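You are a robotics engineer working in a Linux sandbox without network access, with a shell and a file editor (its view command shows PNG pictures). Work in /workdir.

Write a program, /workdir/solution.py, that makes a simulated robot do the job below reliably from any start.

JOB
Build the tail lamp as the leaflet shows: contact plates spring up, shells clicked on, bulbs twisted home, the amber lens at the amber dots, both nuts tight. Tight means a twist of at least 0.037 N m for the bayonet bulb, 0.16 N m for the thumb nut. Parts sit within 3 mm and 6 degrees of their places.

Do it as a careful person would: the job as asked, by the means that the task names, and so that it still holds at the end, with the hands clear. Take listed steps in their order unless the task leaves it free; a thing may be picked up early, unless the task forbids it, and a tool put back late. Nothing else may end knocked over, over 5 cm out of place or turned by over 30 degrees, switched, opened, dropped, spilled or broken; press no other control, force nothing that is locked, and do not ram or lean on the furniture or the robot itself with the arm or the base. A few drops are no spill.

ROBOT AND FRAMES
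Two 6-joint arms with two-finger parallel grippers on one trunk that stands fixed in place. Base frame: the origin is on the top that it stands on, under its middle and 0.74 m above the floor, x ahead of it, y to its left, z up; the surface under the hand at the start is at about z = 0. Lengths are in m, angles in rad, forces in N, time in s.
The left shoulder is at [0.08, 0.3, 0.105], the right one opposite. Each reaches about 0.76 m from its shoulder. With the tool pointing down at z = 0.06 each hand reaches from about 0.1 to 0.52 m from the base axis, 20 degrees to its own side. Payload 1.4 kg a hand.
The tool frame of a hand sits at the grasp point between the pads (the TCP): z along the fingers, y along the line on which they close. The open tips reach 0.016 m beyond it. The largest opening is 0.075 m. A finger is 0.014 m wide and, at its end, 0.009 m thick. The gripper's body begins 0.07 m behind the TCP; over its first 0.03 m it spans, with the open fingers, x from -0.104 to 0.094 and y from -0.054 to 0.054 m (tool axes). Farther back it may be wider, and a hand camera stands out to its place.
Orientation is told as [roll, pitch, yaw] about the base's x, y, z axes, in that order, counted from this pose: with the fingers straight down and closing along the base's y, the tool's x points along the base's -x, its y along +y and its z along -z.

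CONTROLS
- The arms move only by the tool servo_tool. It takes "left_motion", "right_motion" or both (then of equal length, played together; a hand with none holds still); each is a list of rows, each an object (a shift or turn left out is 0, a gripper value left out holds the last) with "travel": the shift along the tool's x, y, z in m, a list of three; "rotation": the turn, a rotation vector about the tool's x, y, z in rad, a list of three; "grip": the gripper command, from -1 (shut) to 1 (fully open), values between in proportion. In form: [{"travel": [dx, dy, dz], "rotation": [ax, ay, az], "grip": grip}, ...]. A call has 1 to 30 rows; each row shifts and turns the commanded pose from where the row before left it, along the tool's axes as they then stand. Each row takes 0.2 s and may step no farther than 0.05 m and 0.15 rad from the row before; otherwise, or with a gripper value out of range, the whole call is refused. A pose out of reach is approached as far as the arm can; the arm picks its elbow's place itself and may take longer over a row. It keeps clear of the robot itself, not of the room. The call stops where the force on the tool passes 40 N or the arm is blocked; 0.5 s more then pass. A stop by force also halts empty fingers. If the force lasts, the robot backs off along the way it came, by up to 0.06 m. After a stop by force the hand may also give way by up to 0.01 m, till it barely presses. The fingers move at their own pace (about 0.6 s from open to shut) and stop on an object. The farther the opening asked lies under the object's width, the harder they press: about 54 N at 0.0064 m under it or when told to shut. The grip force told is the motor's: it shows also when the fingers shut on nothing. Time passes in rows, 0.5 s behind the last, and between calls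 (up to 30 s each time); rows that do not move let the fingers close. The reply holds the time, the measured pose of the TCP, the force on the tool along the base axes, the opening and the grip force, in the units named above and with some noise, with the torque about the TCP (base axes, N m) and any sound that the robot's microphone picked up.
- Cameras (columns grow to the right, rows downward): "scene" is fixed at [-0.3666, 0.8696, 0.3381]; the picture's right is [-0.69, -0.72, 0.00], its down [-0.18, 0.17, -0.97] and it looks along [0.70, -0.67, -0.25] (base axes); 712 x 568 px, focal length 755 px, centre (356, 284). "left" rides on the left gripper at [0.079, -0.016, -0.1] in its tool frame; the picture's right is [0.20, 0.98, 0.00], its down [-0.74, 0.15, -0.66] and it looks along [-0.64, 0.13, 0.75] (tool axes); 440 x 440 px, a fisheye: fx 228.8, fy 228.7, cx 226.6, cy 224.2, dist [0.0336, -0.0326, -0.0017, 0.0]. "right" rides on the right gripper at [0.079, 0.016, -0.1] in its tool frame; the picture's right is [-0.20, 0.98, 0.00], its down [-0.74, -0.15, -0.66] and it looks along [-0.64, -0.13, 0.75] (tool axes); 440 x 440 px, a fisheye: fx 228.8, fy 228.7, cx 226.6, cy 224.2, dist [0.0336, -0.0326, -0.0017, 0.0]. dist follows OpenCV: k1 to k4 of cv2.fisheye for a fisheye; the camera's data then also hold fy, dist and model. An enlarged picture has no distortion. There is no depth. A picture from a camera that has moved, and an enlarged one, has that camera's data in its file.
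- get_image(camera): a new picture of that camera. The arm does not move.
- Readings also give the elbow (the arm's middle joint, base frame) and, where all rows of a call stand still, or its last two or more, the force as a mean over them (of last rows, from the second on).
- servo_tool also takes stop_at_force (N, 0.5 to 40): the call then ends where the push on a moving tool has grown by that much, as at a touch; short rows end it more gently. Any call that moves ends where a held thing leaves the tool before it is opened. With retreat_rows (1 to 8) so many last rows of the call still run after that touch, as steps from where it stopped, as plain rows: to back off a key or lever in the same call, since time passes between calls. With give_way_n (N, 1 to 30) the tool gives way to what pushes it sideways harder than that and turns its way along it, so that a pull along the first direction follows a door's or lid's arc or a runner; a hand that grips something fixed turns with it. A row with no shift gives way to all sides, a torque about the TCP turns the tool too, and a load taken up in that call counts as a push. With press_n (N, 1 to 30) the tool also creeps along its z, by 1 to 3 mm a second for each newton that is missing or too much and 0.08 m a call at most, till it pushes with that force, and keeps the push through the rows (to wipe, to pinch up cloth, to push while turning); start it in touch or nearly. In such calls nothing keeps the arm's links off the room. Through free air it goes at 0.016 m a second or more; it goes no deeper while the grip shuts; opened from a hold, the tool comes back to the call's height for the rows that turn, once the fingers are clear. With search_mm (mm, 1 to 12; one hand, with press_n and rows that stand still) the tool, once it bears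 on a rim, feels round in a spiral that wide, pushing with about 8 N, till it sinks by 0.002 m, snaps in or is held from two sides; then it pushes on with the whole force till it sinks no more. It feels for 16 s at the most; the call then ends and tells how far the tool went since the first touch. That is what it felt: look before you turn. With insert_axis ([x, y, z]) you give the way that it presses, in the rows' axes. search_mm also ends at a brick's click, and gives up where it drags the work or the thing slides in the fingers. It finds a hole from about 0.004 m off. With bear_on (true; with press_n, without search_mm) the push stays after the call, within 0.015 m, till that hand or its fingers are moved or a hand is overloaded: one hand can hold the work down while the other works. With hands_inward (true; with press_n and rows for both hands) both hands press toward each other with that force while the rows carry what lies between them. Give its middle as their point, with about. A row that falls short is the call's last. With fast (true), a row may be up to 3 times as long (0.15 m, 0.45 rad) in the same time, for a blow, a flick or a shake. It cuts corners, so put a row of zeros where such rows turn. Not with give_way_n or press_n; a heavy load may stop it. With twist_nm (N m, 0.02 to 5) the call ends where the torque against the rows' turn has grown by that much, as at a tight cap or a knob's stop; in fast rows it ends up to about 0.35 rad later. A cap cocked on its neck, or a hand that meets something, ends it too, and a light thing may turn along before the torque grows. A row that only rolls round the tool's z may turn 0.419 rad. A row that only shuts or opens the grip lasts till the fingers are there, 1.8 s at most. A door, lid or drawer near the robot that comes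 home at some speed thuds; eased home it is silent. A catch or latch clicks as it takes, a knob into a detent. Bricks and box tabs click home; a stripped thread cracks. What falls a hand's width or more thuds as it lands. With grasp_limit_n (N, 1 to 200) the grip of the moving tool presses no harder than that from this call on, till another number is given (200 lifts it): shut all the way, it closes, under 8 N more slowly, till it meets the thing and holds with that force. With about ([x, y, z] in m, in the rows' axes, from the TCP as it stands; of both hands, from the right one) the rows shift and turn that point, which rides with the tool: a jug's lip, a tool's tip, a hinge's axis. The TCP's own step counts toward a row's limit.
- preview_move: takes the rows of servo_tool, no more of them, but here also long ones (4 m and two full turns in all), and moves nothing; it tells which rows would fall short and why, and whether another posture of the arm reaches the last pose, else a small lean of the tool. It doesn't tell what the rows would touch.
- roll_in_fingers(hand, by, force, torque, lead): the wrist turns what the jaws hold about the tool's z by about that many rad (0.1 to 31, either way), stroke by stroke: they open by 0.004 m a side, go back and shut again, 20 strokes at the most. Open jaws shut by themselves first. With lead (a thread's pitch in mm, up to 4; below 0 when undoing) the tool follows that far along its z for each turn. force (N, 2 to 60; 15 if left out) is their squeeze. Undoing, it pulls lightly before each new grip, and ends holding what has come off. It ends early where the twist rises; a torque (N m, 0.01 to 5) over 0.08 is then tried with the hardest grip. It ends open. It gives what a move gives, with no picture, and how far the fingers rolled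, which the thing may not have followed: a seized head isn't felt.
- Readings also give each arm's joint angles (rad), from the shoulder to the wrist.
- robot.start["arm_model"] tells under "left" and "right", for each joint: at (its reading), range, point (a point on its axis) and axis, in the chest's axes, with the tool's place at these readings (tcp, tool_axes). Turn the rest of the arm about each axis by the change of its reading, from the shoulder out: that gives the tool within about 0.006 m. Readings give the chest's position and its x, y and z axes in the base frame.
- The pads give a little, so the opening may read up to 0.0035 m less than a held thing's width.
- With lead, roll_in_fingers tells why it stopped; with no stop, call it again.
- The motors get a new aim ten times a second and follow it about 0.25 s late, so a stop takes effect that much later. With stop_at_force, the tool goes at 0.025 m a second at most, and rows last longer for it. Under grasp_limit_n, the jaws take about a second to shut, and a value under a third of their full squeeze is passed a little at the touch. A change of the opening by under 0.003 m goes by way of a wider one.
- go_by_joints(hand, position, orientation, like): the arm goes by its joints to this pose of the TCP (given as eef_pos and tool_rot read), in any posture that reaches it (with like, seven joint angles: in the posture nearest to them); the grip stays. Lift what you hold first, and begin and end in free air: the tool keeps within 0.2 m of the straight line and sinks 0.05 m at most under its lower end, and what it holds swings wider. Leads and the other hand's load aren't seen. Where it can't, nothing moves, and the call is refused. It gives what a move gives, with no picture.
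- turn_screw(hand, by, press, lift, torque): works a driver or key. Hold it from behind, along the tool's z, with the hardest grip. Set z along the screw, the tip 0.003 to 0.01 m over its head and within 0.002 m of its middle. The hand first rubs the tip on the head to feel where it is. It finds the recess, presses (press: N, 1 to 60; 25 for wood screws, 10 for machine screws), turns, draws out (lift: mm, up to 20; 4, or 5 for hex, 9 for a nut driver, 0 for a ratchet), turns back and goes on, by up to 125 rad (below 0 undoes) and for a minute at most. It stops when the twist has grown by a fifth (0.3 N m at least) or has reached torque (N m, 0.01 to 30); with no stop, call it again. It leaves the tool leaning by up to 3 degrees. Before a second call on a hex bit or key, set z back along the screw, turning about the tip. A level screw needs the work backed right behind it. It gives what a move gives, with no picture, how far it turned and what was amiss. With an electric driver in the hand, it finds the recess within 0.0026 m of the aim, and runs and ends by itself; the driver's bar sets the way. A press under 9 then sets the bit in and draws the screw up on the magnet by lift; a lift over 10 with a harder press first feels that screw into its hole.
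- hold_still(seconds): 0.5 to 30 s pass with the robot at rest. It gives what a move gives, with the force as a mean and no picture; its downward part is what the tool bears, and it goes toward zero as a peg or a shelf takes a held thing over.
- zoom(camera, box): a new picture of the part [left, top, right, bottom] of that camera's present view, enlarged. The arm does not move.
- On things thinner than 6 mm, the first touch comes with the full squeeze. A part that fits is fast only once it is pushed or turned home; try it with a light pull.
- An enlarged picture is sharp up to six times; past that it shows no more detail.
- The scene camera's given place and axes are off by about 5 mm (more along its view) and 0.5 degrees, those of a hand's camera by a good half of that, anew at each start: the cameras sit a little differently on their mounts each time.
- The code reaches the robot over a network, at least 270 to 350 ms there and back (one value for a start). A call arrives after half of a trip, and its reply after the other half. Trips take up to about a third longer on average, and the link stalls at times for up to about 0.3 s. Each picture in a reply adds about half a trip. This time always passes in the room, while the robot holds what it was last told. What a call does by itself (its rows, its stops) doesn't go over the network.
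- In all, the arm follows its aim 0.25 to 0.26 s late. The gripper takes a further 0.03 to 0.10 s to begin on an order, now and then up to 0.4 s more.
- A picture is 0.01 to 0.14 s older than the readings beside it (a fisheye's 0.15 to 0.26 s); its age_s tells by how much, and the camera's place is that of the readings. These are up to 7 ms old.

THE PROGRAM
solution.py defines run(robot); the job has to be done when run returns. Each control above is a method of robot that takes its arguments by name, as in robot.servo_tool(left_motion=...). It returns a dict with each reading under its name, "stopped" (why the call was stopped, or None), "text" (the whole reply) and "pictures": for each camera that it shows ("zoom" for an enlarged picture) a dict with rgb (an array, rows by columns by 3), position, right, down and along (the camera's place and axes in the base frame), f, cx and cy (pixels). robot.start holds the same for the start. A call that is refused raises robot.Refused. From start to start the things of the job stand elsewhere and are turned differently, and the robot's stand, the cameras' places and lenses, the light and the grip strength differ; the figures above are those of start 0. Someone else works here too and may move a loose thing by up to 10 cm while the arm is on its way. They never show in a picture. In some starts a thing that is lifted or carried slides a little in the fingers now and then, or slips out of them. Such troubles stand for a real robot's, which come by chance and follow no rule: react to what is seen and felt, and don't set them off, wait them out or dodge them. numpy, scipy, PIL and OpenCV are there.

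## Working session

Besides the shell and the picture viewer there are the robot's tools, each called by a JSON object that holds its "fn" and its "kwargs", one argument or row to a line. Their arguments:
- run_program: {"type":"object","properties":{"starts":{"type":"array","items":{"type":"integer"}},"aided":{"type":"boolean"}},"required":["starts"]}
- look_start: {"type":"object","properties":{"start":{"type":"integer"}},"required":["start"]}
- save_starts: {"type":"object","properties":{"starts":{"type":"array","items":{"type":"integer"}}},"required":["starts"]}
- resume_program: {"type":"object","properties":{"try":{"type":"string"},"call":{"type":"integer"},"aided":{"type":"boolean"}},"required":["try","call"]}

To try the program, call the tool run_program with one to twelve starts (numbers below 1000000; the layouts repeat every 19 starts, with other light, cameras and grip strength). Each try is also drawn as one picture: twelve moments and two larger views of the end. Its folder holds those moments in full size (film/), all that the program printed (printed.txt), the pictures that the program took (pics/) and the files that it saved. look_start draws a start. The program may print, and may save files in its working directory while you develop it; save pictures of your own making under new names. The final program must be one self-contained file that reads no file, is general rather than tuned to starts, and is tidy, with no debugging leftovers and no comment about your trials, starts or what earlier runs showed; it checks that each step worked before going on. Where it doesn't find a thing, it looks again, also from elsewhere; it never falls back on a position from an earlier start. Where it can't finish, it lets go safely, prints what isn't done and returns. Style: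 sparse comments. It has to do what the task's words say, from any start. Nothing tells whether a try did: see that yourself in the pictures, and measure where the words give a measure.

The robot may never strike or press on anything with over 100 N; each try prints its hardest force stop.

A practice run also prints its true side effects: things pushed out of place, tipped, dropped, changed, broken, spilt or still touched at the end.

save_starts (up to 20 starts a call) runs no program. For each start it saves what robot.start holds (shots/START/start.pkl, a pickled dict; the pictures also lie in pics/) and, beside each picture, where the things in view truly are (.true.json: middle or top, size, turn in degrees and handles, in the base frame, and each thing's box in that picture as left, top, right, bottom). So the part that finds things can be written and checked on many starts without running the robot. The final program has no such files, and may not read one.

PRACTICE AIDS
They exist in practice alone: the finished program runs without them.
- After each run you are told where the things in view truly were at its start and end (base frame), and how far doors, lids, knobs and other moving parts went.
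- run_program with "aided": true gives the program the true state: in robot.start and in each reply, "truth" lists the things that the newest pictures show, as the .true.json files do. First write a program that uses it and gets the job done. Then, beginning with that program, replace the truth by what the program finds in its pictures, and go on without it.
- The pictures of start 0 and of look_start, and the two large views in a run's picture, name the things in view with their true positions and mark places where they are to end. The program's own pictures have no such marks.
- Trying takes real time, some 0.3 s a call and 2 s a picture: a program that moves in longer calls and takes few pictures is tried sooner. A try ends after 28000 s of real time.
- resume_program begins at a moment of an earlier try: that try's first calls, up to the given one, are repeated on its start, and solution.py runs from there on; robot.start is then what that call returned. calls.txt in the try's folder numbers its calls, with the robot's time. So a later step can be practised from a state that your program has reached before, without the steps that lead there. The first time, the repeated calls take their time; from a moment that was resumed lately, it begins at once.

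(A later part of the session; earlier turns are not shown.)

View /tmp/a.png

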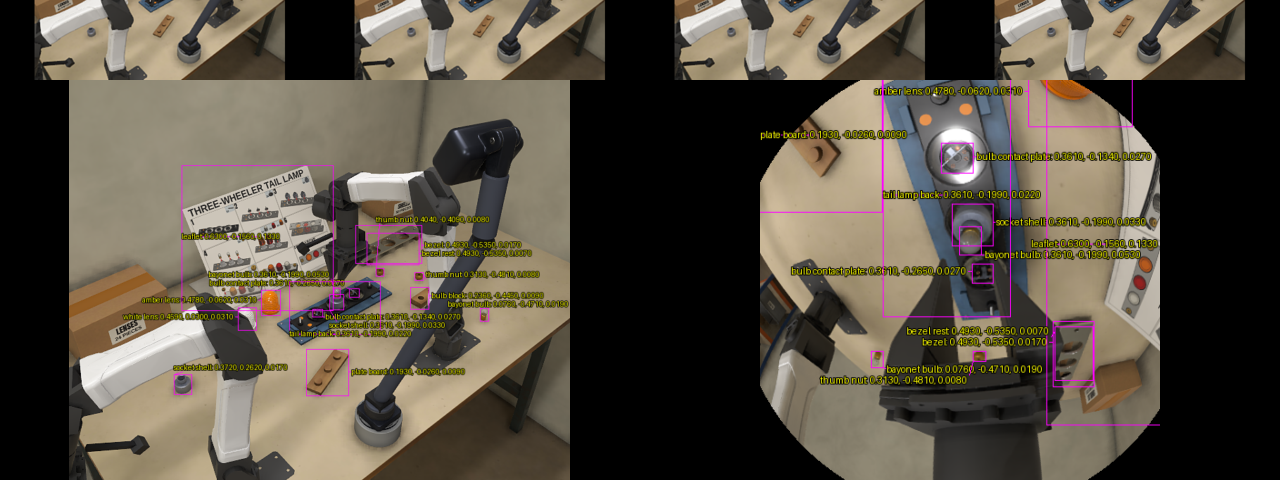

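```bash
cd /workdir && wc -l src/*.py dev/*.py && ls
```

```text
    85 src/a_base.py
   222 src/b_vision.py
   199 src/c_models.py
    42 src/d_kinds.py
    65 src/e_kin.py
    79 src/f_belief.py
   214 src/g_arm.py
    76 src/h_plan.py
    54 src/i_cell.py
    58 src/k_job.py
    55 dev/dv.py
    23 dev/e1.py
    31 dev/e2.py
    41 dev/e3.py
     7 dev/e4.py
    26 dev/e5.py
    98 dev/geo0.py
    32 dev/kin0.py
    63 dev/lib0.py
    11 dev/m1.py
     6 dev/m10.py
    20 dev/m11.py
    29 dev/m12.py
    24 dev/m13.py
    16 dev/m14.py
    24 dev/m15.py
     5 dev/m16.py
    10 dev/m2.py
    48 dev/m3.py
    19 dev/m4.py
    44 dev/m5.py
    20 dev/m6.py
    29 dev/m7.py
    31 dev/m8.py
    11 dev/m9.py
    54 dev/rec.py
    14 dev/t1.py
    35 dev/x1.py
     6 dev/x2.py
    15 dev/x3.py
     8 dev/x4.py
    13 dev/x5.py
    24 dev/xlib.py
  1986 total
__pycache__
dev
mk.sh
mont.py
pics
runs
shots
solution.py
src
start0
tab.py
```

```bash
cd /workdir && cat src/a_base.py src/b_vision.py src/c_models.py src/d_kinds.py
```

```text
"""Builds the tail lamp: contact plates, shells, bulbs, lenses, bezel and thumb nuts."""
import copy
import itertools
from collections import namedtuple

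import cv2
import numpy as np
from scipy.spatial.transform import Rotation

MM = 1e-3
DEG = np.pi / 180
EX, EY, EZ = np.eye(3)
TOOL_DOWN = np.diag([-1.0, 1.0, -1.0])
HANDS = ("left", "right")
OPENING = 0.075


# ---------------------------------------------------------------- geometry

def rot(vector):
    return Rotation.from_rotvec(vector).as_matrix()


def unrot(matrix):
    return Rotation.from_matrix(matrix).as_rotvec()


def norm(v):
    return np.linalg.norm(v, axis=-1)


def unit(v):
    v = np.asarray(v, float)
    return v / (norm(v)[..., None] + 1e-12)


def flat(v):
    return np.asarray(v) * [1.0, 1.0, 0.0]


def angle(a, b):
    return np.arccos(np.clip((unit(a) * unit(b)).sum(-1), -1, 1))


def turn_onto(a, b):
    """The smallest rotation that takes direction a to direction b."""
    axis = np.cross(a, b)
    if norm(axis) < 1e-9:
        axis = np.cross(a, [0.6, 0.8, 0.0])
    return rot(unit(axis) * angle(a, b))


def skew(v):
    return np.cross(np.eye(3), v)


class Pose:
    def __init__(self, R=np.eye(3), p=np.zeros(3)):
        self.R, self.p = np.array(R, float), np.array(p, float)

    def __matmul__(self, other):
        return Pose(self.R @ other.R, self(other.p))

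    def __call__(self, points):
        return np.asarray(points) @ self.R.T + self.p

    @property
    def inv(self):
        return Pose(self.R.T, -self.R.T @ self.p)

    @property
    def z(self):
        return self.R[:, 2]

    def shifted(self, shift):
        return Pose(self.R, self.p + shift)

    def moved(self, step):
        """Shifted by step[:3] and turned by step[3:] about its own origin, in the parent's axes."""
        return Pose(rot(step[3:]) @ self.R, self.p + step[:3])

    def minus(self, other):
        return np.r_[self.p - other.p, unrot(self.R @ other.R.T)]


# ---------------------------------------------------------------- pictures

class View:
    """A picture with its camera model; pose is where the camera is believed to be."""

    def __init__(self, picture, pose=None):
        axes = np.column_stack([picture["right"], picture["down"], picture["along"]])
        self.told = Pose(Rotation.from_matrix(axes).as_matrix(), picture["position"])
        self.pose = pose or self.told
        self.rgb = np.asarray(picture["rgb"], np.float32)
        self.size = np.array(self.rgb.shape[1::-1])
        self.f = np.array([picture["f"], picture.get("fy", picture["f"])])
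        self.centre = np.array([picture["cx"], picture["cy"]])
        self.dist = picture.get("dist")
        self.smooth = cv2.GaussianBlur(self.rgb, (0, 0), 0.7)
        self.log = np.log(self.smooth + 12)
        self.hidden = np.zeros(self.rgb.shape[:2], np.uint8)
        if self.dist is not None:
            rim = cv2.morphologyEx(np.uint8(self.rgb.max(2) < 3), cv2.MORPH_OPEN, np.ones((5, 5)))
            self.hidden = cv2.dilate(rim, np.ones((9, 9)))

    def bend(self, t):
        return 1 + np.polyval(np.r_[self.dist[::-1], 0], t * t)

    def pixels(self, points):
        c = (points - self.pose.p) @ self.pose.R
        if self.dist is None:
            return c[..., :2] / np.maximum(c[..., 2:], MM) * self.f + self.centre
        r = norm(c[..., :2]) + 1e-12
        t = np.minimum(np.arctan2(r, c[..., 2]), 1.6)
        return c[..., :2] * (t * self.bend(t) / r)[..., None] * self.f + self.centre

    def rays(self, pixels):
        x = (np.asarray(pixels, float) - self.centre) / self.f
        if self.dist is None:
            return unit(np.concatenate([x, np.ones_like(x[..., :1])], -1)) @ self.pose.R.T
        t = r = norm(x)[..., None]
        for _ in range(10):
            t = np.minimum(r / self.bend(t), 1.6)
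        return np.concatenate([unit(x) * np.sin(t), np.cos(t)], -1) @ self.pose.R.T

    def on_plane(self, pixels, z):
        d = self.rays(pixels)
        return self.pose.p + d * (z - self.pose.p[2]) / np.minimum(d[..., 2:], -0.02)

    def scale(self, point):
        """Pixels per metre at a point."""
        return self.f[0] / norm(point - self.pose.p)

    def shows(self, pixels, margin=3):
        inside = ((pixels >= margin) & (pixels < self.size - 1 - margin)).all(-1)
        u = np.clip(np.round(pixels), 0, self.size - 1).astype(int)
        return inside & (self.hidden[u[..., 1], u[..., 0]] == 0)

    def outline(self, solids):
        """The mask of convex solids, each given by its corners."""
        mask = np.zeros_like(self.hidden)
        for corners in solids:
            u = np.clip(self.pixels(corners), -3000, 3000)
            cv2.fillConvexPoly(mask, cv2.convexHull(np.int32(np.round(u * 8))), 1, shift=3)
        return mask

    def behind(self, solids):
        """This view without the parts of it that the solids cover."""
        view = copy.copy(self)
        if solids:
            grow = 2 * int(self.f[0] / 400 + 2) + 1
            view.hidden = self.hidden | cv2.dilate(self.outline(solids), np.ones((grow, grow)))
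        return view


def sample(image, pixels):
    u = np.float32(pixels).reshape(-1, 2)
    rows = np.concatenate([u, np.zeros((-len(u) % 256, 2), np.float32)]).reshape(-1, 256, 2)
    values = cv2.remap(image, rows, None, cv2.INTER_LINEAR, borderMode=cv2.BORDER_REPLICATE)
    return values.reshape(-1, *image.shape[2:])[:len(u)].reshape(*np.shape(pixels)[:-1], *image.shape[2:])


# ---------------------------------------------------------------- fitting edges

# Sample points of a model's visible edges, their tangents, the direction to the edge's outer side,
# and the change of colour expected from outside to inside (zero where any change will do).
Edges = namedtuple("Edges", "points tangents outward change")
Fit = namedtuple("Fit", "pose share count info")
ANY, DARKER, BLUER, COPPER = np.zeros(3), unit([-1, -1, -1]), unit([-1, 0, 1]), unit([1, 0.55, 0.1])


def edge(points, tangents, outward, change=ANY):
    return Edges(*np.broadcast_arrays(points, tangents, outward, change))


def join(parts):
    return Edges(*map(np.concatenate, zip(*parts)))


def select(edges, keep):
    return Edges(*(x[keep] for x in edges))


def line(a, b, count, outward, change=ANY):
    a, b = np.array(a) * MM, np.array(b) * MM
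    return edge(a + (b - a) * (np.arange(count)[:, None] + 0.5) / count, unit(b - a), outward, change)


def spokes(count):
    t = np.arange(count) * 2 * np.pi / count
    return np.column_stack([np.cos(t), np.sin(t), 0 * t])


def circle(centre, radius, count, change=ANY):
    out = spokes(count)
    return edge((np.array(centre) + radius * out) * MM, np.cross(EZ, out), out, change)


def in_picture(view, model, pose):
    """A model's edges as a view shows them: points in space, pixels, outward normals and colour changes."""
    edges = model.edges(pose.inv(view.pose.p))
    points = pose(edges.points)
    u = view.pixels(points)
    along = unit(view.pixels(points + edges.tangents @ pose.R.T * 1e-4) - u)
    normals = along[:, ::-1] * [1, -1]
    side = ((view.pixels(points + edges.outward @ pose.R.T * 1e-4) - u) * normals).sum(1)
    normals *= np.where(side < 0, -1, 1)[:, None]
    keep = view.shows(u)
    return points[keep], u[keep], normals[keep], edges.change[keep]


def contrast(step, change):
    """How well a colour step from outside to inside fits the one expected."""
    grey = step.mean(-1, keepdims=True)
    free = norm(grey + 2.5 * (step - grey)) * 0.6
    return np.where(norm(change) > 0, (step * change).sum(-1), free)


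def edge_image(view, model):
    return view.smooth / 80 if model.linear else view.log


def find_edges(view, model, u, normals, change, reach):
    """Along each normal: the offset of the best edge, and its strength (zero where there is none)."""
    s = np.arange(-reach - 1.5, reach + 1.6, 0.5)
    across = u[:, None] + normals[:, None] * s[:, None]
    along = normals[:, None, ::-1] * [1, -1]
    profile = sum(sample(edge_image(view, model), across + k * along) for k in (-1.2, 0, 1.2)) / 3
    response = contrast(profile[:, :-4] - profile[:, 4:], change[:, None])
    before, here, after, s = response[:, :-2], response[:, 1:-1], response[:, 2:], s[3:-3]
    peaks = np.where((here >= before) & (here > after), np.sqrt(np.clip(here, 0, 0.5)), 0)
    best = np.arange(len(u)), np.argmax(peaks * np.exp(-(s / reach) ** 2), 1)
    a, b, c = before[best], here[best], after[best]
    offset = s[best[1]] + np.clip(0.25 * (a - c) / np.minimum(a - 2 * b + c, -1e-6), -0.3, 0.3)
    return offset, np.where((peaks[best] > 0) & (b > model.faintest), b, 0)


def spread(shift, turn):
    """An information matrix from standard deviations."""
    return np.diag(1 / np.r_[np.broadcast_to(shift, 3), np.broadcast_to(turn, 3)] ** 2)


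def fit_edges(views, model, pose, prior, reach=8.0, mean=None):
    """Moves the model onto the views' edges, held to mean (else its first pose) by the information prior."""
    mean = mean or pose
    for reach in np.geomspace(reach, 2.0, 7):
        rows, offsets, weights, total = [], [], [], 0
        for view in views:
            points, u, normals, change = in_picture(view, model, pose)
            if len(u) == 0:
                continue
            offset, strength = find_edges(view, model, u, normals, change, reach)
            slope = np.column_stack([((view.pixels(points + e * 1e-5) - u) * normals).sum(1) for e in np.eye(3)]) * 1e5
            rows.append(np.hstack([slope, np.cross(points - pose.p, slope)]))
            offsets.append(offset)
            weights.append(np.minimum(strength / (3 * model.faintest), 1))
            total += len(u)
        if total < 8:
            return Fit(pose, 0.0, 0, np.zeros((6, 6)))
        J, offset, weight = np.vstack(rows), np.concatenate(offsets), np.concatenate(weights)
        step = np.zeros(6)
        for width in reach * np.array([0.8, 0.5, 0.35, 0.3]):
            w = weight / (1 + ((offset - J @ step) / width) ** 2) ** 2 / (0.75 * reach) ** 2
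            info = J.T @ (J * w[:, None])
            step = np.linalg.solve(info + prior, J.T @ (w * offset) - prior @ pose.minus(mean))
        pose = pose.moved(step)
    count = int(((np.abs(offset - J @ step) < 1.0) & (weight > 0)).sum())
    return Fit(pose, count / total, count, info)


def slide_edges(view, model, pose, reach, step=2.0):
    """The shift in the picture (pixels) at which the model's edges match best, and its score."""
    _, u, normals, change = in_picture(view, model, pose)
    if len(u) < 8:
        return np.zeros(2), 0.0
    grid = np.arange(-(reach // step), reach // step + 1) * step
    shifts = np.stack(np.meshgrid(grid, grid), -1).reshape(-1, 2)
    shifts = shifts[norm(shifts) <= reach + 0.01]
    every = slice(None, None, len(u) // 120 + 1)
    at, normals, change = u[every] + shifts[:, None], normals[every], change[every]
    image = cv2.GaussianBlur(edge_image(view, model), (0, 0), 0.6 * step)
    along = normals[:, ::-1] * [1, -1]
    across = contrast(sample(image, at - normals * step) - sample(image, at + normals * step), change)
    stray = contrast(sample(image, at - along * step) - sample(image, at + along * step), ANY)
    score = (np.clip(across - stray, -2 * model.faintest, 5 * model.faintest) * view.shows(at)).mean(1)
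    best = np.argmax(score)
    return shifts[best], score[best] / (5 * model.faintest)


def locate(view, model, pose, prior, across, deep, mean=None):
    """Searches across and along the line of sight for the model, then fits it."""
    middle = pose(model.middle)
    sight, scale = middle - view.pose.p, view.scale(middle)
    step = max(2.0, across * scale / 16, model.radius * scale / 40)
    spacing = norm(sight) * 1.5 * step / (model.radius * scale)
    tries = []
    for depth in np.arange(-(deep // spacing), deep // spacing + 1) * spacing:
        shift, score = slide_edges(view, model, pose.shifted(unit(sight) * depth), across * scale, step)
        ray = view.rays(view.pixels(middle) + shift)
        tries.append((score, tuple(ray * (norm(sight) + depth) - sight)))
    shifts = [np.zeros(3)] + [shift for _, shift in sorted(tries)[-2:]]
    fits = [fit_edges([view], model, pose.shifted(shift), prior, 2.5 * step, mean or pose) for shift in shifts]
    most = max(fit.count / (fit.share + 1e-9) for fit in fits)
    return max(fits, key=lambda fit: fit.share * most + fit.count)


# ---------------------------------------------------------------- the things (sizes in mm)

class Model:
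    linear = False
    faintest = 0.035


class Round(Model):
    """A turned part: its outer profile as (radius, height) pairs from the foot up, and the circles that show."""

    def __init__(self, profile, circles, bore=(0, 0), change=ANY):
        self.radii, self.heights = np.array(profile, float).T * MM
        self.radius, self.height = self.radii.max(), self.heights[-1]
        self.middle = EZ * self.height / 2
        self.circles, self.bore, self.change = circles, np.array(bore) * MM, np.array(change)

    def contains(self, points):
        r, z = norm(points[..., :2]), points[..., 2]
        solid = r < np.interp(z, self.heights, self.radii, left=0, right=0) - 0.15 * MM
        return solid & ~((r < self.bore[0] + 0.15 * MM) & (z > self.bore[1]))

    def sides(self, eye):
        r, z = self.radii, self.heights
        parts = []
        for r0, z0, r1, z1 in zip(r, z, r[1:], z[1:]):
            if z1 - z0 < 0.2 * MM:
                continue
            slope = (r1 - r0) / (z1 - z0)
            cosine = (r0 + slope * (eye[2] - z0)) / (norm(eye[:2]) + 1e-9)
            if abs(cosine) >= 1:
                continue
            count = int(np.hypot(r1 - r0, z1 - z0) / self.radius * 10) + 1
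            for sign in (-1, 1):
                t = np.arctan2(eye[1], eye[0]) + sign * np.arccos(cosine)
                out = np.array([np.cos(t), np.sin(t), 0])
                parts.append(line((out * r0 + EZ * z0) / MM, (out * r1 + EZ * z1) / MM, count, out - slope * EZ))
        return parts

    def rims(self, eye):
        """The stretches of the profile's corners that lie on the outline."""
        r, z = np.r_[0, self.radii, 0], np.r_[0, self.heights, self.height]
        parts = []
        for i in range(1, len(r) - 1):
            ring = circle((0, 0, z[i] / MM), r[i] / MM, int(20 + 44 * r[i] / self.radius))
            facing = [(((z[k + 1] - z[k]) * ring.outward - (r[k + 1] - r[k]) * EZ) * (eye - ring.points)).sum(1) > 0
                      for k in (i - 1, i)]
            convex = (r[i] - r[i - 1]) * (z[i + 1] - z[i]) > (r[i + 1] - r[i]) * (z[i] - z[i - 1])
            parts.append(select(ring, (facing[0] != facing[1]) & convex))
        return parts

    def edges(self, eye):
        creases = join([circle((0, 0, z), r, int(20 + 44 * r * MM / self.radius)) for r, z in self.circles])
        edges = join([creases] + self.sides(eye) + self.rims(eye))
        steps = np.linspace(0.15, 1, 24)[:, None] ** 2 * np.hypot(2 * self.radius, self.height)
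        toward = unit(eye - edges.points)[:, None] * steps
        visible = ~self.contains(edges.points[:, None] + toward).any(1)
        grazing = ~self.contains(edges.points[:, None] - toward).any(1)
        visible[:len(creases.points)] &= ~grazing[:len(creases.points)]
        away = edges.points - self.middle
        normal = np.cross(edges.tangents, eye - edges.points)
        outward = unit(normal * np.sign((normal * away).sum(1))[:, None])
        return select(Edges(edges.points, edges.tangents, outward, grazing[:, None] * self.change), visible)

    def solids(self):
        rings = [spokes(20) * r + EZ * z for r, z in zip(self.radii, self.heights)]
        return [np.vstack(pair) for pair in zip(rings, rings[1:])]


class Plate(Model):
    """The contact plate: a black disc with copper rivets and an upright T-shaped spring in the plane x = -3."""
    radius, height, middle = 13.25 * MM, 14.2 * MM, EZ * 3 * MM
    disc = Round([(12.95, 0), (13.25, 0.5), (13.25, 2.8), (12.4, 3.6)], [(2.5, 3.6)], change=DARKER)
    rivets = np.array([[8.57 * np.cos(a), 8.57 * np.sin(a), 0] for a in np.radians([130, 85, 41, -65, -115])])
    spring = np.array([(-3, k * y, z) for k in (-1, 1) for y, z in ((2.75, 3.6), (14.3, 11.1), (14.3, 14.2))]) * MM

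    def hides(self, points, eye):
        """Whether the disc or the spring lies between the points and the eye."""
        a, ray = points / MM, (eye - points) / MM + 1e-9
        at_spring = a + ray * (-3 - a[:, :1]) / ray[:, :1]
        at_disc = a + ray * (1.8 - a[:, 2:]) / ray[:, 2:]
        y, z = np.abs(at_spring[:, 1]), at_spring[:, 2]
        behind_spring = (a[:, 0] + 3) * np.sign(ray[:, 0]) < -0.6
        behind_disc = (a[:, 2] - 1.8) * np.sign(ray[:, 2]) < -1.9
        return (behind_spring & (z > 3.6) & (z < 14.6) & (y < np.where(z > 10.7, 14.7, 3.1))
                | behind_disc & (norm(at_disc[:, :2]) < 13.5))

    def edges(self, eye):
        rim = self.disc.edges(eye)
        parts = [select(rim, (norm(rim.points[:, :2]) > 10 * MM) & (rim.points[:, 1] < 12.5 * MM))]
        face = np.sign(eye[0] / MM + 3) * np.sign(eye[2] / MM - 12) * 0.35
        parts.append(line((-3 - face, -14.3, 14.2), (-3 - face, 14.3, 14.2), 20, EZ))
        for k in (-1, 1):
            parts += [line((-3 + face, k * 3, 11.1), (-3 + face, k * 14.3, 11.1), 8, -EZ),
                      line((-3, k * 14.3, 11.1), (-3, k * 14.3, 14.2), 4, k * EY),
                      line((-3, k * 2.75, 5), (-3, k * 2.75, 11), 6, k * EY)]
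        if eye[2] > 0:
            parts += [circle(self.rivets[0] + EZ * 4.2, 2.35, 20, COPPER), line((-10.8, -2, 3.6), (-10.8, 2, 3.6), 8, -EX, -DARKER)]
            parts += [circle(centre + EZ * 3.7, 1.95, 20, COPPER) for centre in self.rivets[1:]]
            parts += [line((-10.8, k * 2.75, 3.6), (-5, k * 2.75, 3.6), 8, k * EY, -DARKER) for k in (-1, 1)]
        else:
            parts += [circle(centre, 1.9, 20, COPPER) for centre in self.rivets]
        edges = join(parts)
        return select(edges, ~self.hides(edges.points, eye))

    def solids(self):
        return [np.vstack(self.disc.solids()), self.spring]


def block(low, high):
    """The corners of a box and the middles of its edges and faces."""
    return np.array(list(itertools.product(*np.linspace(low, high, 3).T))) * MM


def rectangle(eye, half, top, bottom, counts, change=ANY):
    """The outline of a slab seen from above: the foot of its near sides and the top of its far ones."""
    sides = []
    for axis, sign in itertools.product((0, 1), (-1, 1)):
        out, along = np.eye(3)[axis] * sign, np.eye(3)[1 - axis] * half[1 - axis]
        middle = out * half[axis] + EZ * (bottom if eye @ out > half[axis] * MM else top)
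        sides.append(line(middle - along * 0.95, middle + along * 0.95, counts[axis], out, change))
    return join(sides)


SOCKETS = (66, 0, -66)
STUDS = (125, -125)


class Lamp(Model):
    """The lamp's back in its blue jig; y runs along it toward the amber dots."""
    radius, middle = 120 * MM, EZ * 10 * MM

    def __init__(self, close=False):
        self.close = close

    def edges(self, eye):
        jig = rectangle(eye, (51.9, 164.8), 7.2, 0.45, (60, 20), BLUER)
        back = rectangle(eye, (29, 139.6), 15.4, 8, (90, 20), unit(DARKER - 0.8 * BLUER))
        x, y, z = np.abs(back.points.T) / MM
        free = np.where(x < 28.5, (z > 10) | (x > 21), np.where(z > 10, (y > 90) & (y < 98) | (abs(y - 33) < 8), y < 92))
        parts = [jig, select(back, free)] + [circle((x, 107.8, 16), 5.54, 16, COPPER) for x in (-18, 18)]
        parts += [circle((x, y, 9.1), 3.64, 10) for x in (-43.1, 43.1) for y in (-156, 156)]
        return join(parts)

    def solids(self):
        return [block((-52, y, 0), (52, y + 55, 23)) for y in range(-165, 165, 55)]


class Bezel(Model):
    radius, height, middle = 100 * MM, 5 * MM, EZ * 2.5 * MM

    def edges(self, eye):
        parts = [rectangle(eye, (29, 138), 5, 0, (70, 16))]
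        parts += [circle((0, y, 5), 23.6, 36) for y in SOCKETS] + [circle((0, y, 5), 3.7, 10) for y in STUDS]
        return join(parts)

    def solids(self):
        return [block((-29, y, 0), (29, y + 46, 5)) for y in range(-138, 138, 46)]


class Fingers(Model):
    """The gripper in its tool frame, at an opening."""
    radius, middle = 40 * MM, np.zeros(3)

    def __init__(self, opening):
        self.half = opening / MM / 2 + min(1.04, opening / MM)

    def edges(self, eye):
        parts = []
        for k in (-1, 1):
            def at(x, y, z):
                return x + 0.2, k * (y + self.half), z + 2.5
            parts += [line(at(6.16, 1.43, 14), at(6.73, 6.53, -15.2), 14, k * EY, DARKER),
                      line(at(6.73, 6.53, -15.2), at(6.96, 11.9, -28.3), 14, k * EY, DARKER),
                      line(at(3.9, 0.8, 16), at(3.9, 1.8, 16), 6, EZ, DARKER),
                      line(at(-4.9, -0.85, 15), at(-38.8, -0.06, -30), 22, -k * EY, DARKER)]
        return join(parts)

    def solids(self):
        levels = [(18.5, -4, 2.2), (-12.5, -27, 6.8), (-27, -39, 12.5), (-48, -64, 26), (-62, -92, 42)]
        parts = [block((-95, y, -100), (9, y + 40, -62)) for y in range(-80, 80, 40)]
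        for k in (-1, 1):
            cuts = [np.array([(front, -0.7, z), (back, -0.7, z), (back, 1, z), (front, thick, z), (0, thick, z)])
                    for (z, back, thick), front in zip(levels, (5, 7, 7.2, 8, 8))]
            parts += [(np.vstack(pair) + EY * self.half) * [MM, k * MM, MM] for pair in zip(cuts, cuts[1:])]
        return parts


SHELL = Round([(18.5, 0), (19, 0.5), (19, 19.75), (17.2, 22.1), (10.5, 22.11), (10.5, 33.7)],
              [(19, 0.5), (19, 19.75), (17.2, 22.1), (10.5, 33.7), (8.05, 32.7)], bore=(9, 20))
LENS = Round([(26, 0), (26, 6.9), (23.07, 6.91), (22.58, 34), (21.27, 40), (19.95, 45), (17.2, 50), (14.5, 54),
              (10.2, 57.5), (5.7, 60), (0, 61.2)], [(26, 0), (26, 6.9)])
BULB = Round([(6.3, 0), (7.5, 0.8), (7.5, 17.8), (7.2, 18.3)]
             + [(9.57 * np.cos(t), 27 + 9.57 * np.sin(t)) for t in np.radians([-20, 0, 20, 40, 60, 80, 90])],
             [(7.5, 0.8), (7.5, 17.8)])
NUT = Round([(7.7, 0), (7.7, 3.79), (10.8, 3.8), (11.8, 4.8), (11.8, 15.1)],
            [(11.8, 4.8), (11.8, 15.1), (3.43, 15.1)], bore=(3.43, 0))
PLATE, BEZEL, LAMP = Plate(), Bezel(), Lamp()


# ---------------------------------------------------------------- how each part is held

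# pose: the tool in the part's frame; spins: how many turns about the part's axis give the same grasp.
Grasp = namedtuple("Grasp", "pose width spins cost")


def grasp(contact, lean, depth, width, spins=24, turn=0, cost=0.0):
    """Closes along the part's y turned by turn, leaning about that line, the contact depth beyond the TCP."""
    R = rot(EZ * turn * DEG) @ rot(-EY * lean * DEG) @ TOOL_DOWN
    return Grasp(Pose(R, (np.array(contact) - R[:, 2] * depth) * MM), width * MM, spins, cost + (lean / 30) ** 2)


LEANS = (0, 10, -10, 20, -20, 30, -30, 38, -38)

# squeeze: N; rest: height of the seat in the lamp; entry: height at which the part's foot comes to the seat's rim.
Kind = namedtuple("Kind", "name model grasps squeeze rest entry")

CONTACT = Kind("contact plate", PLATE,
               [grasp((-3, 0, 12.5 + abs(a) / 14), a, 9, 0.7, 1, t) for a in LEANS for t in (90, 270)], 200, 20, 22.5)
SOCKET = Kind("socket shell", SHELL, [grasp((0, 0, 15 + abs(a) / 15), a, 9, 38) for a in LEANS], 200, 16, 34.5)
LIGHT = Kind("bulb", BULB, [grasp((0, 0, 27), a, 7, 19) for a in LEANS], 20, 32, 50)
AMBER, RED, WHITE = (Kind(name + " lens", LENS, [grasp((0, 0, 25), a, 4, 45.5) for a in LEANS], 25, 16, 70)
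                     for name in ("amber", "red", "white"))
FRAME = Kind("bezel", BEZEL, [grasp((0, y, 2.5), a, 11, 58, 2, 90, (y / 50) ** 2) for a in LEANS for y in (0, 33, -33, 66, -66)],
             200, 23, 78)
THUMB = Kind("thumb nut", NUT, [grasp((0, 0, 10.5 + abs(a) / 15), a, 10, 23.6) for a in LEANS], 200, 28, 37)


class Thing:
    def __init__(self, kind, pose):
        self.kind, self.model, self.pose = kind, kind.model, pose
        self.seat = None

    @property
    def middle(self):
        return self.pose(self.model.middle)

    @property
    def points(self):
        return self.pose(np.vstack(self.model.solids()))
```

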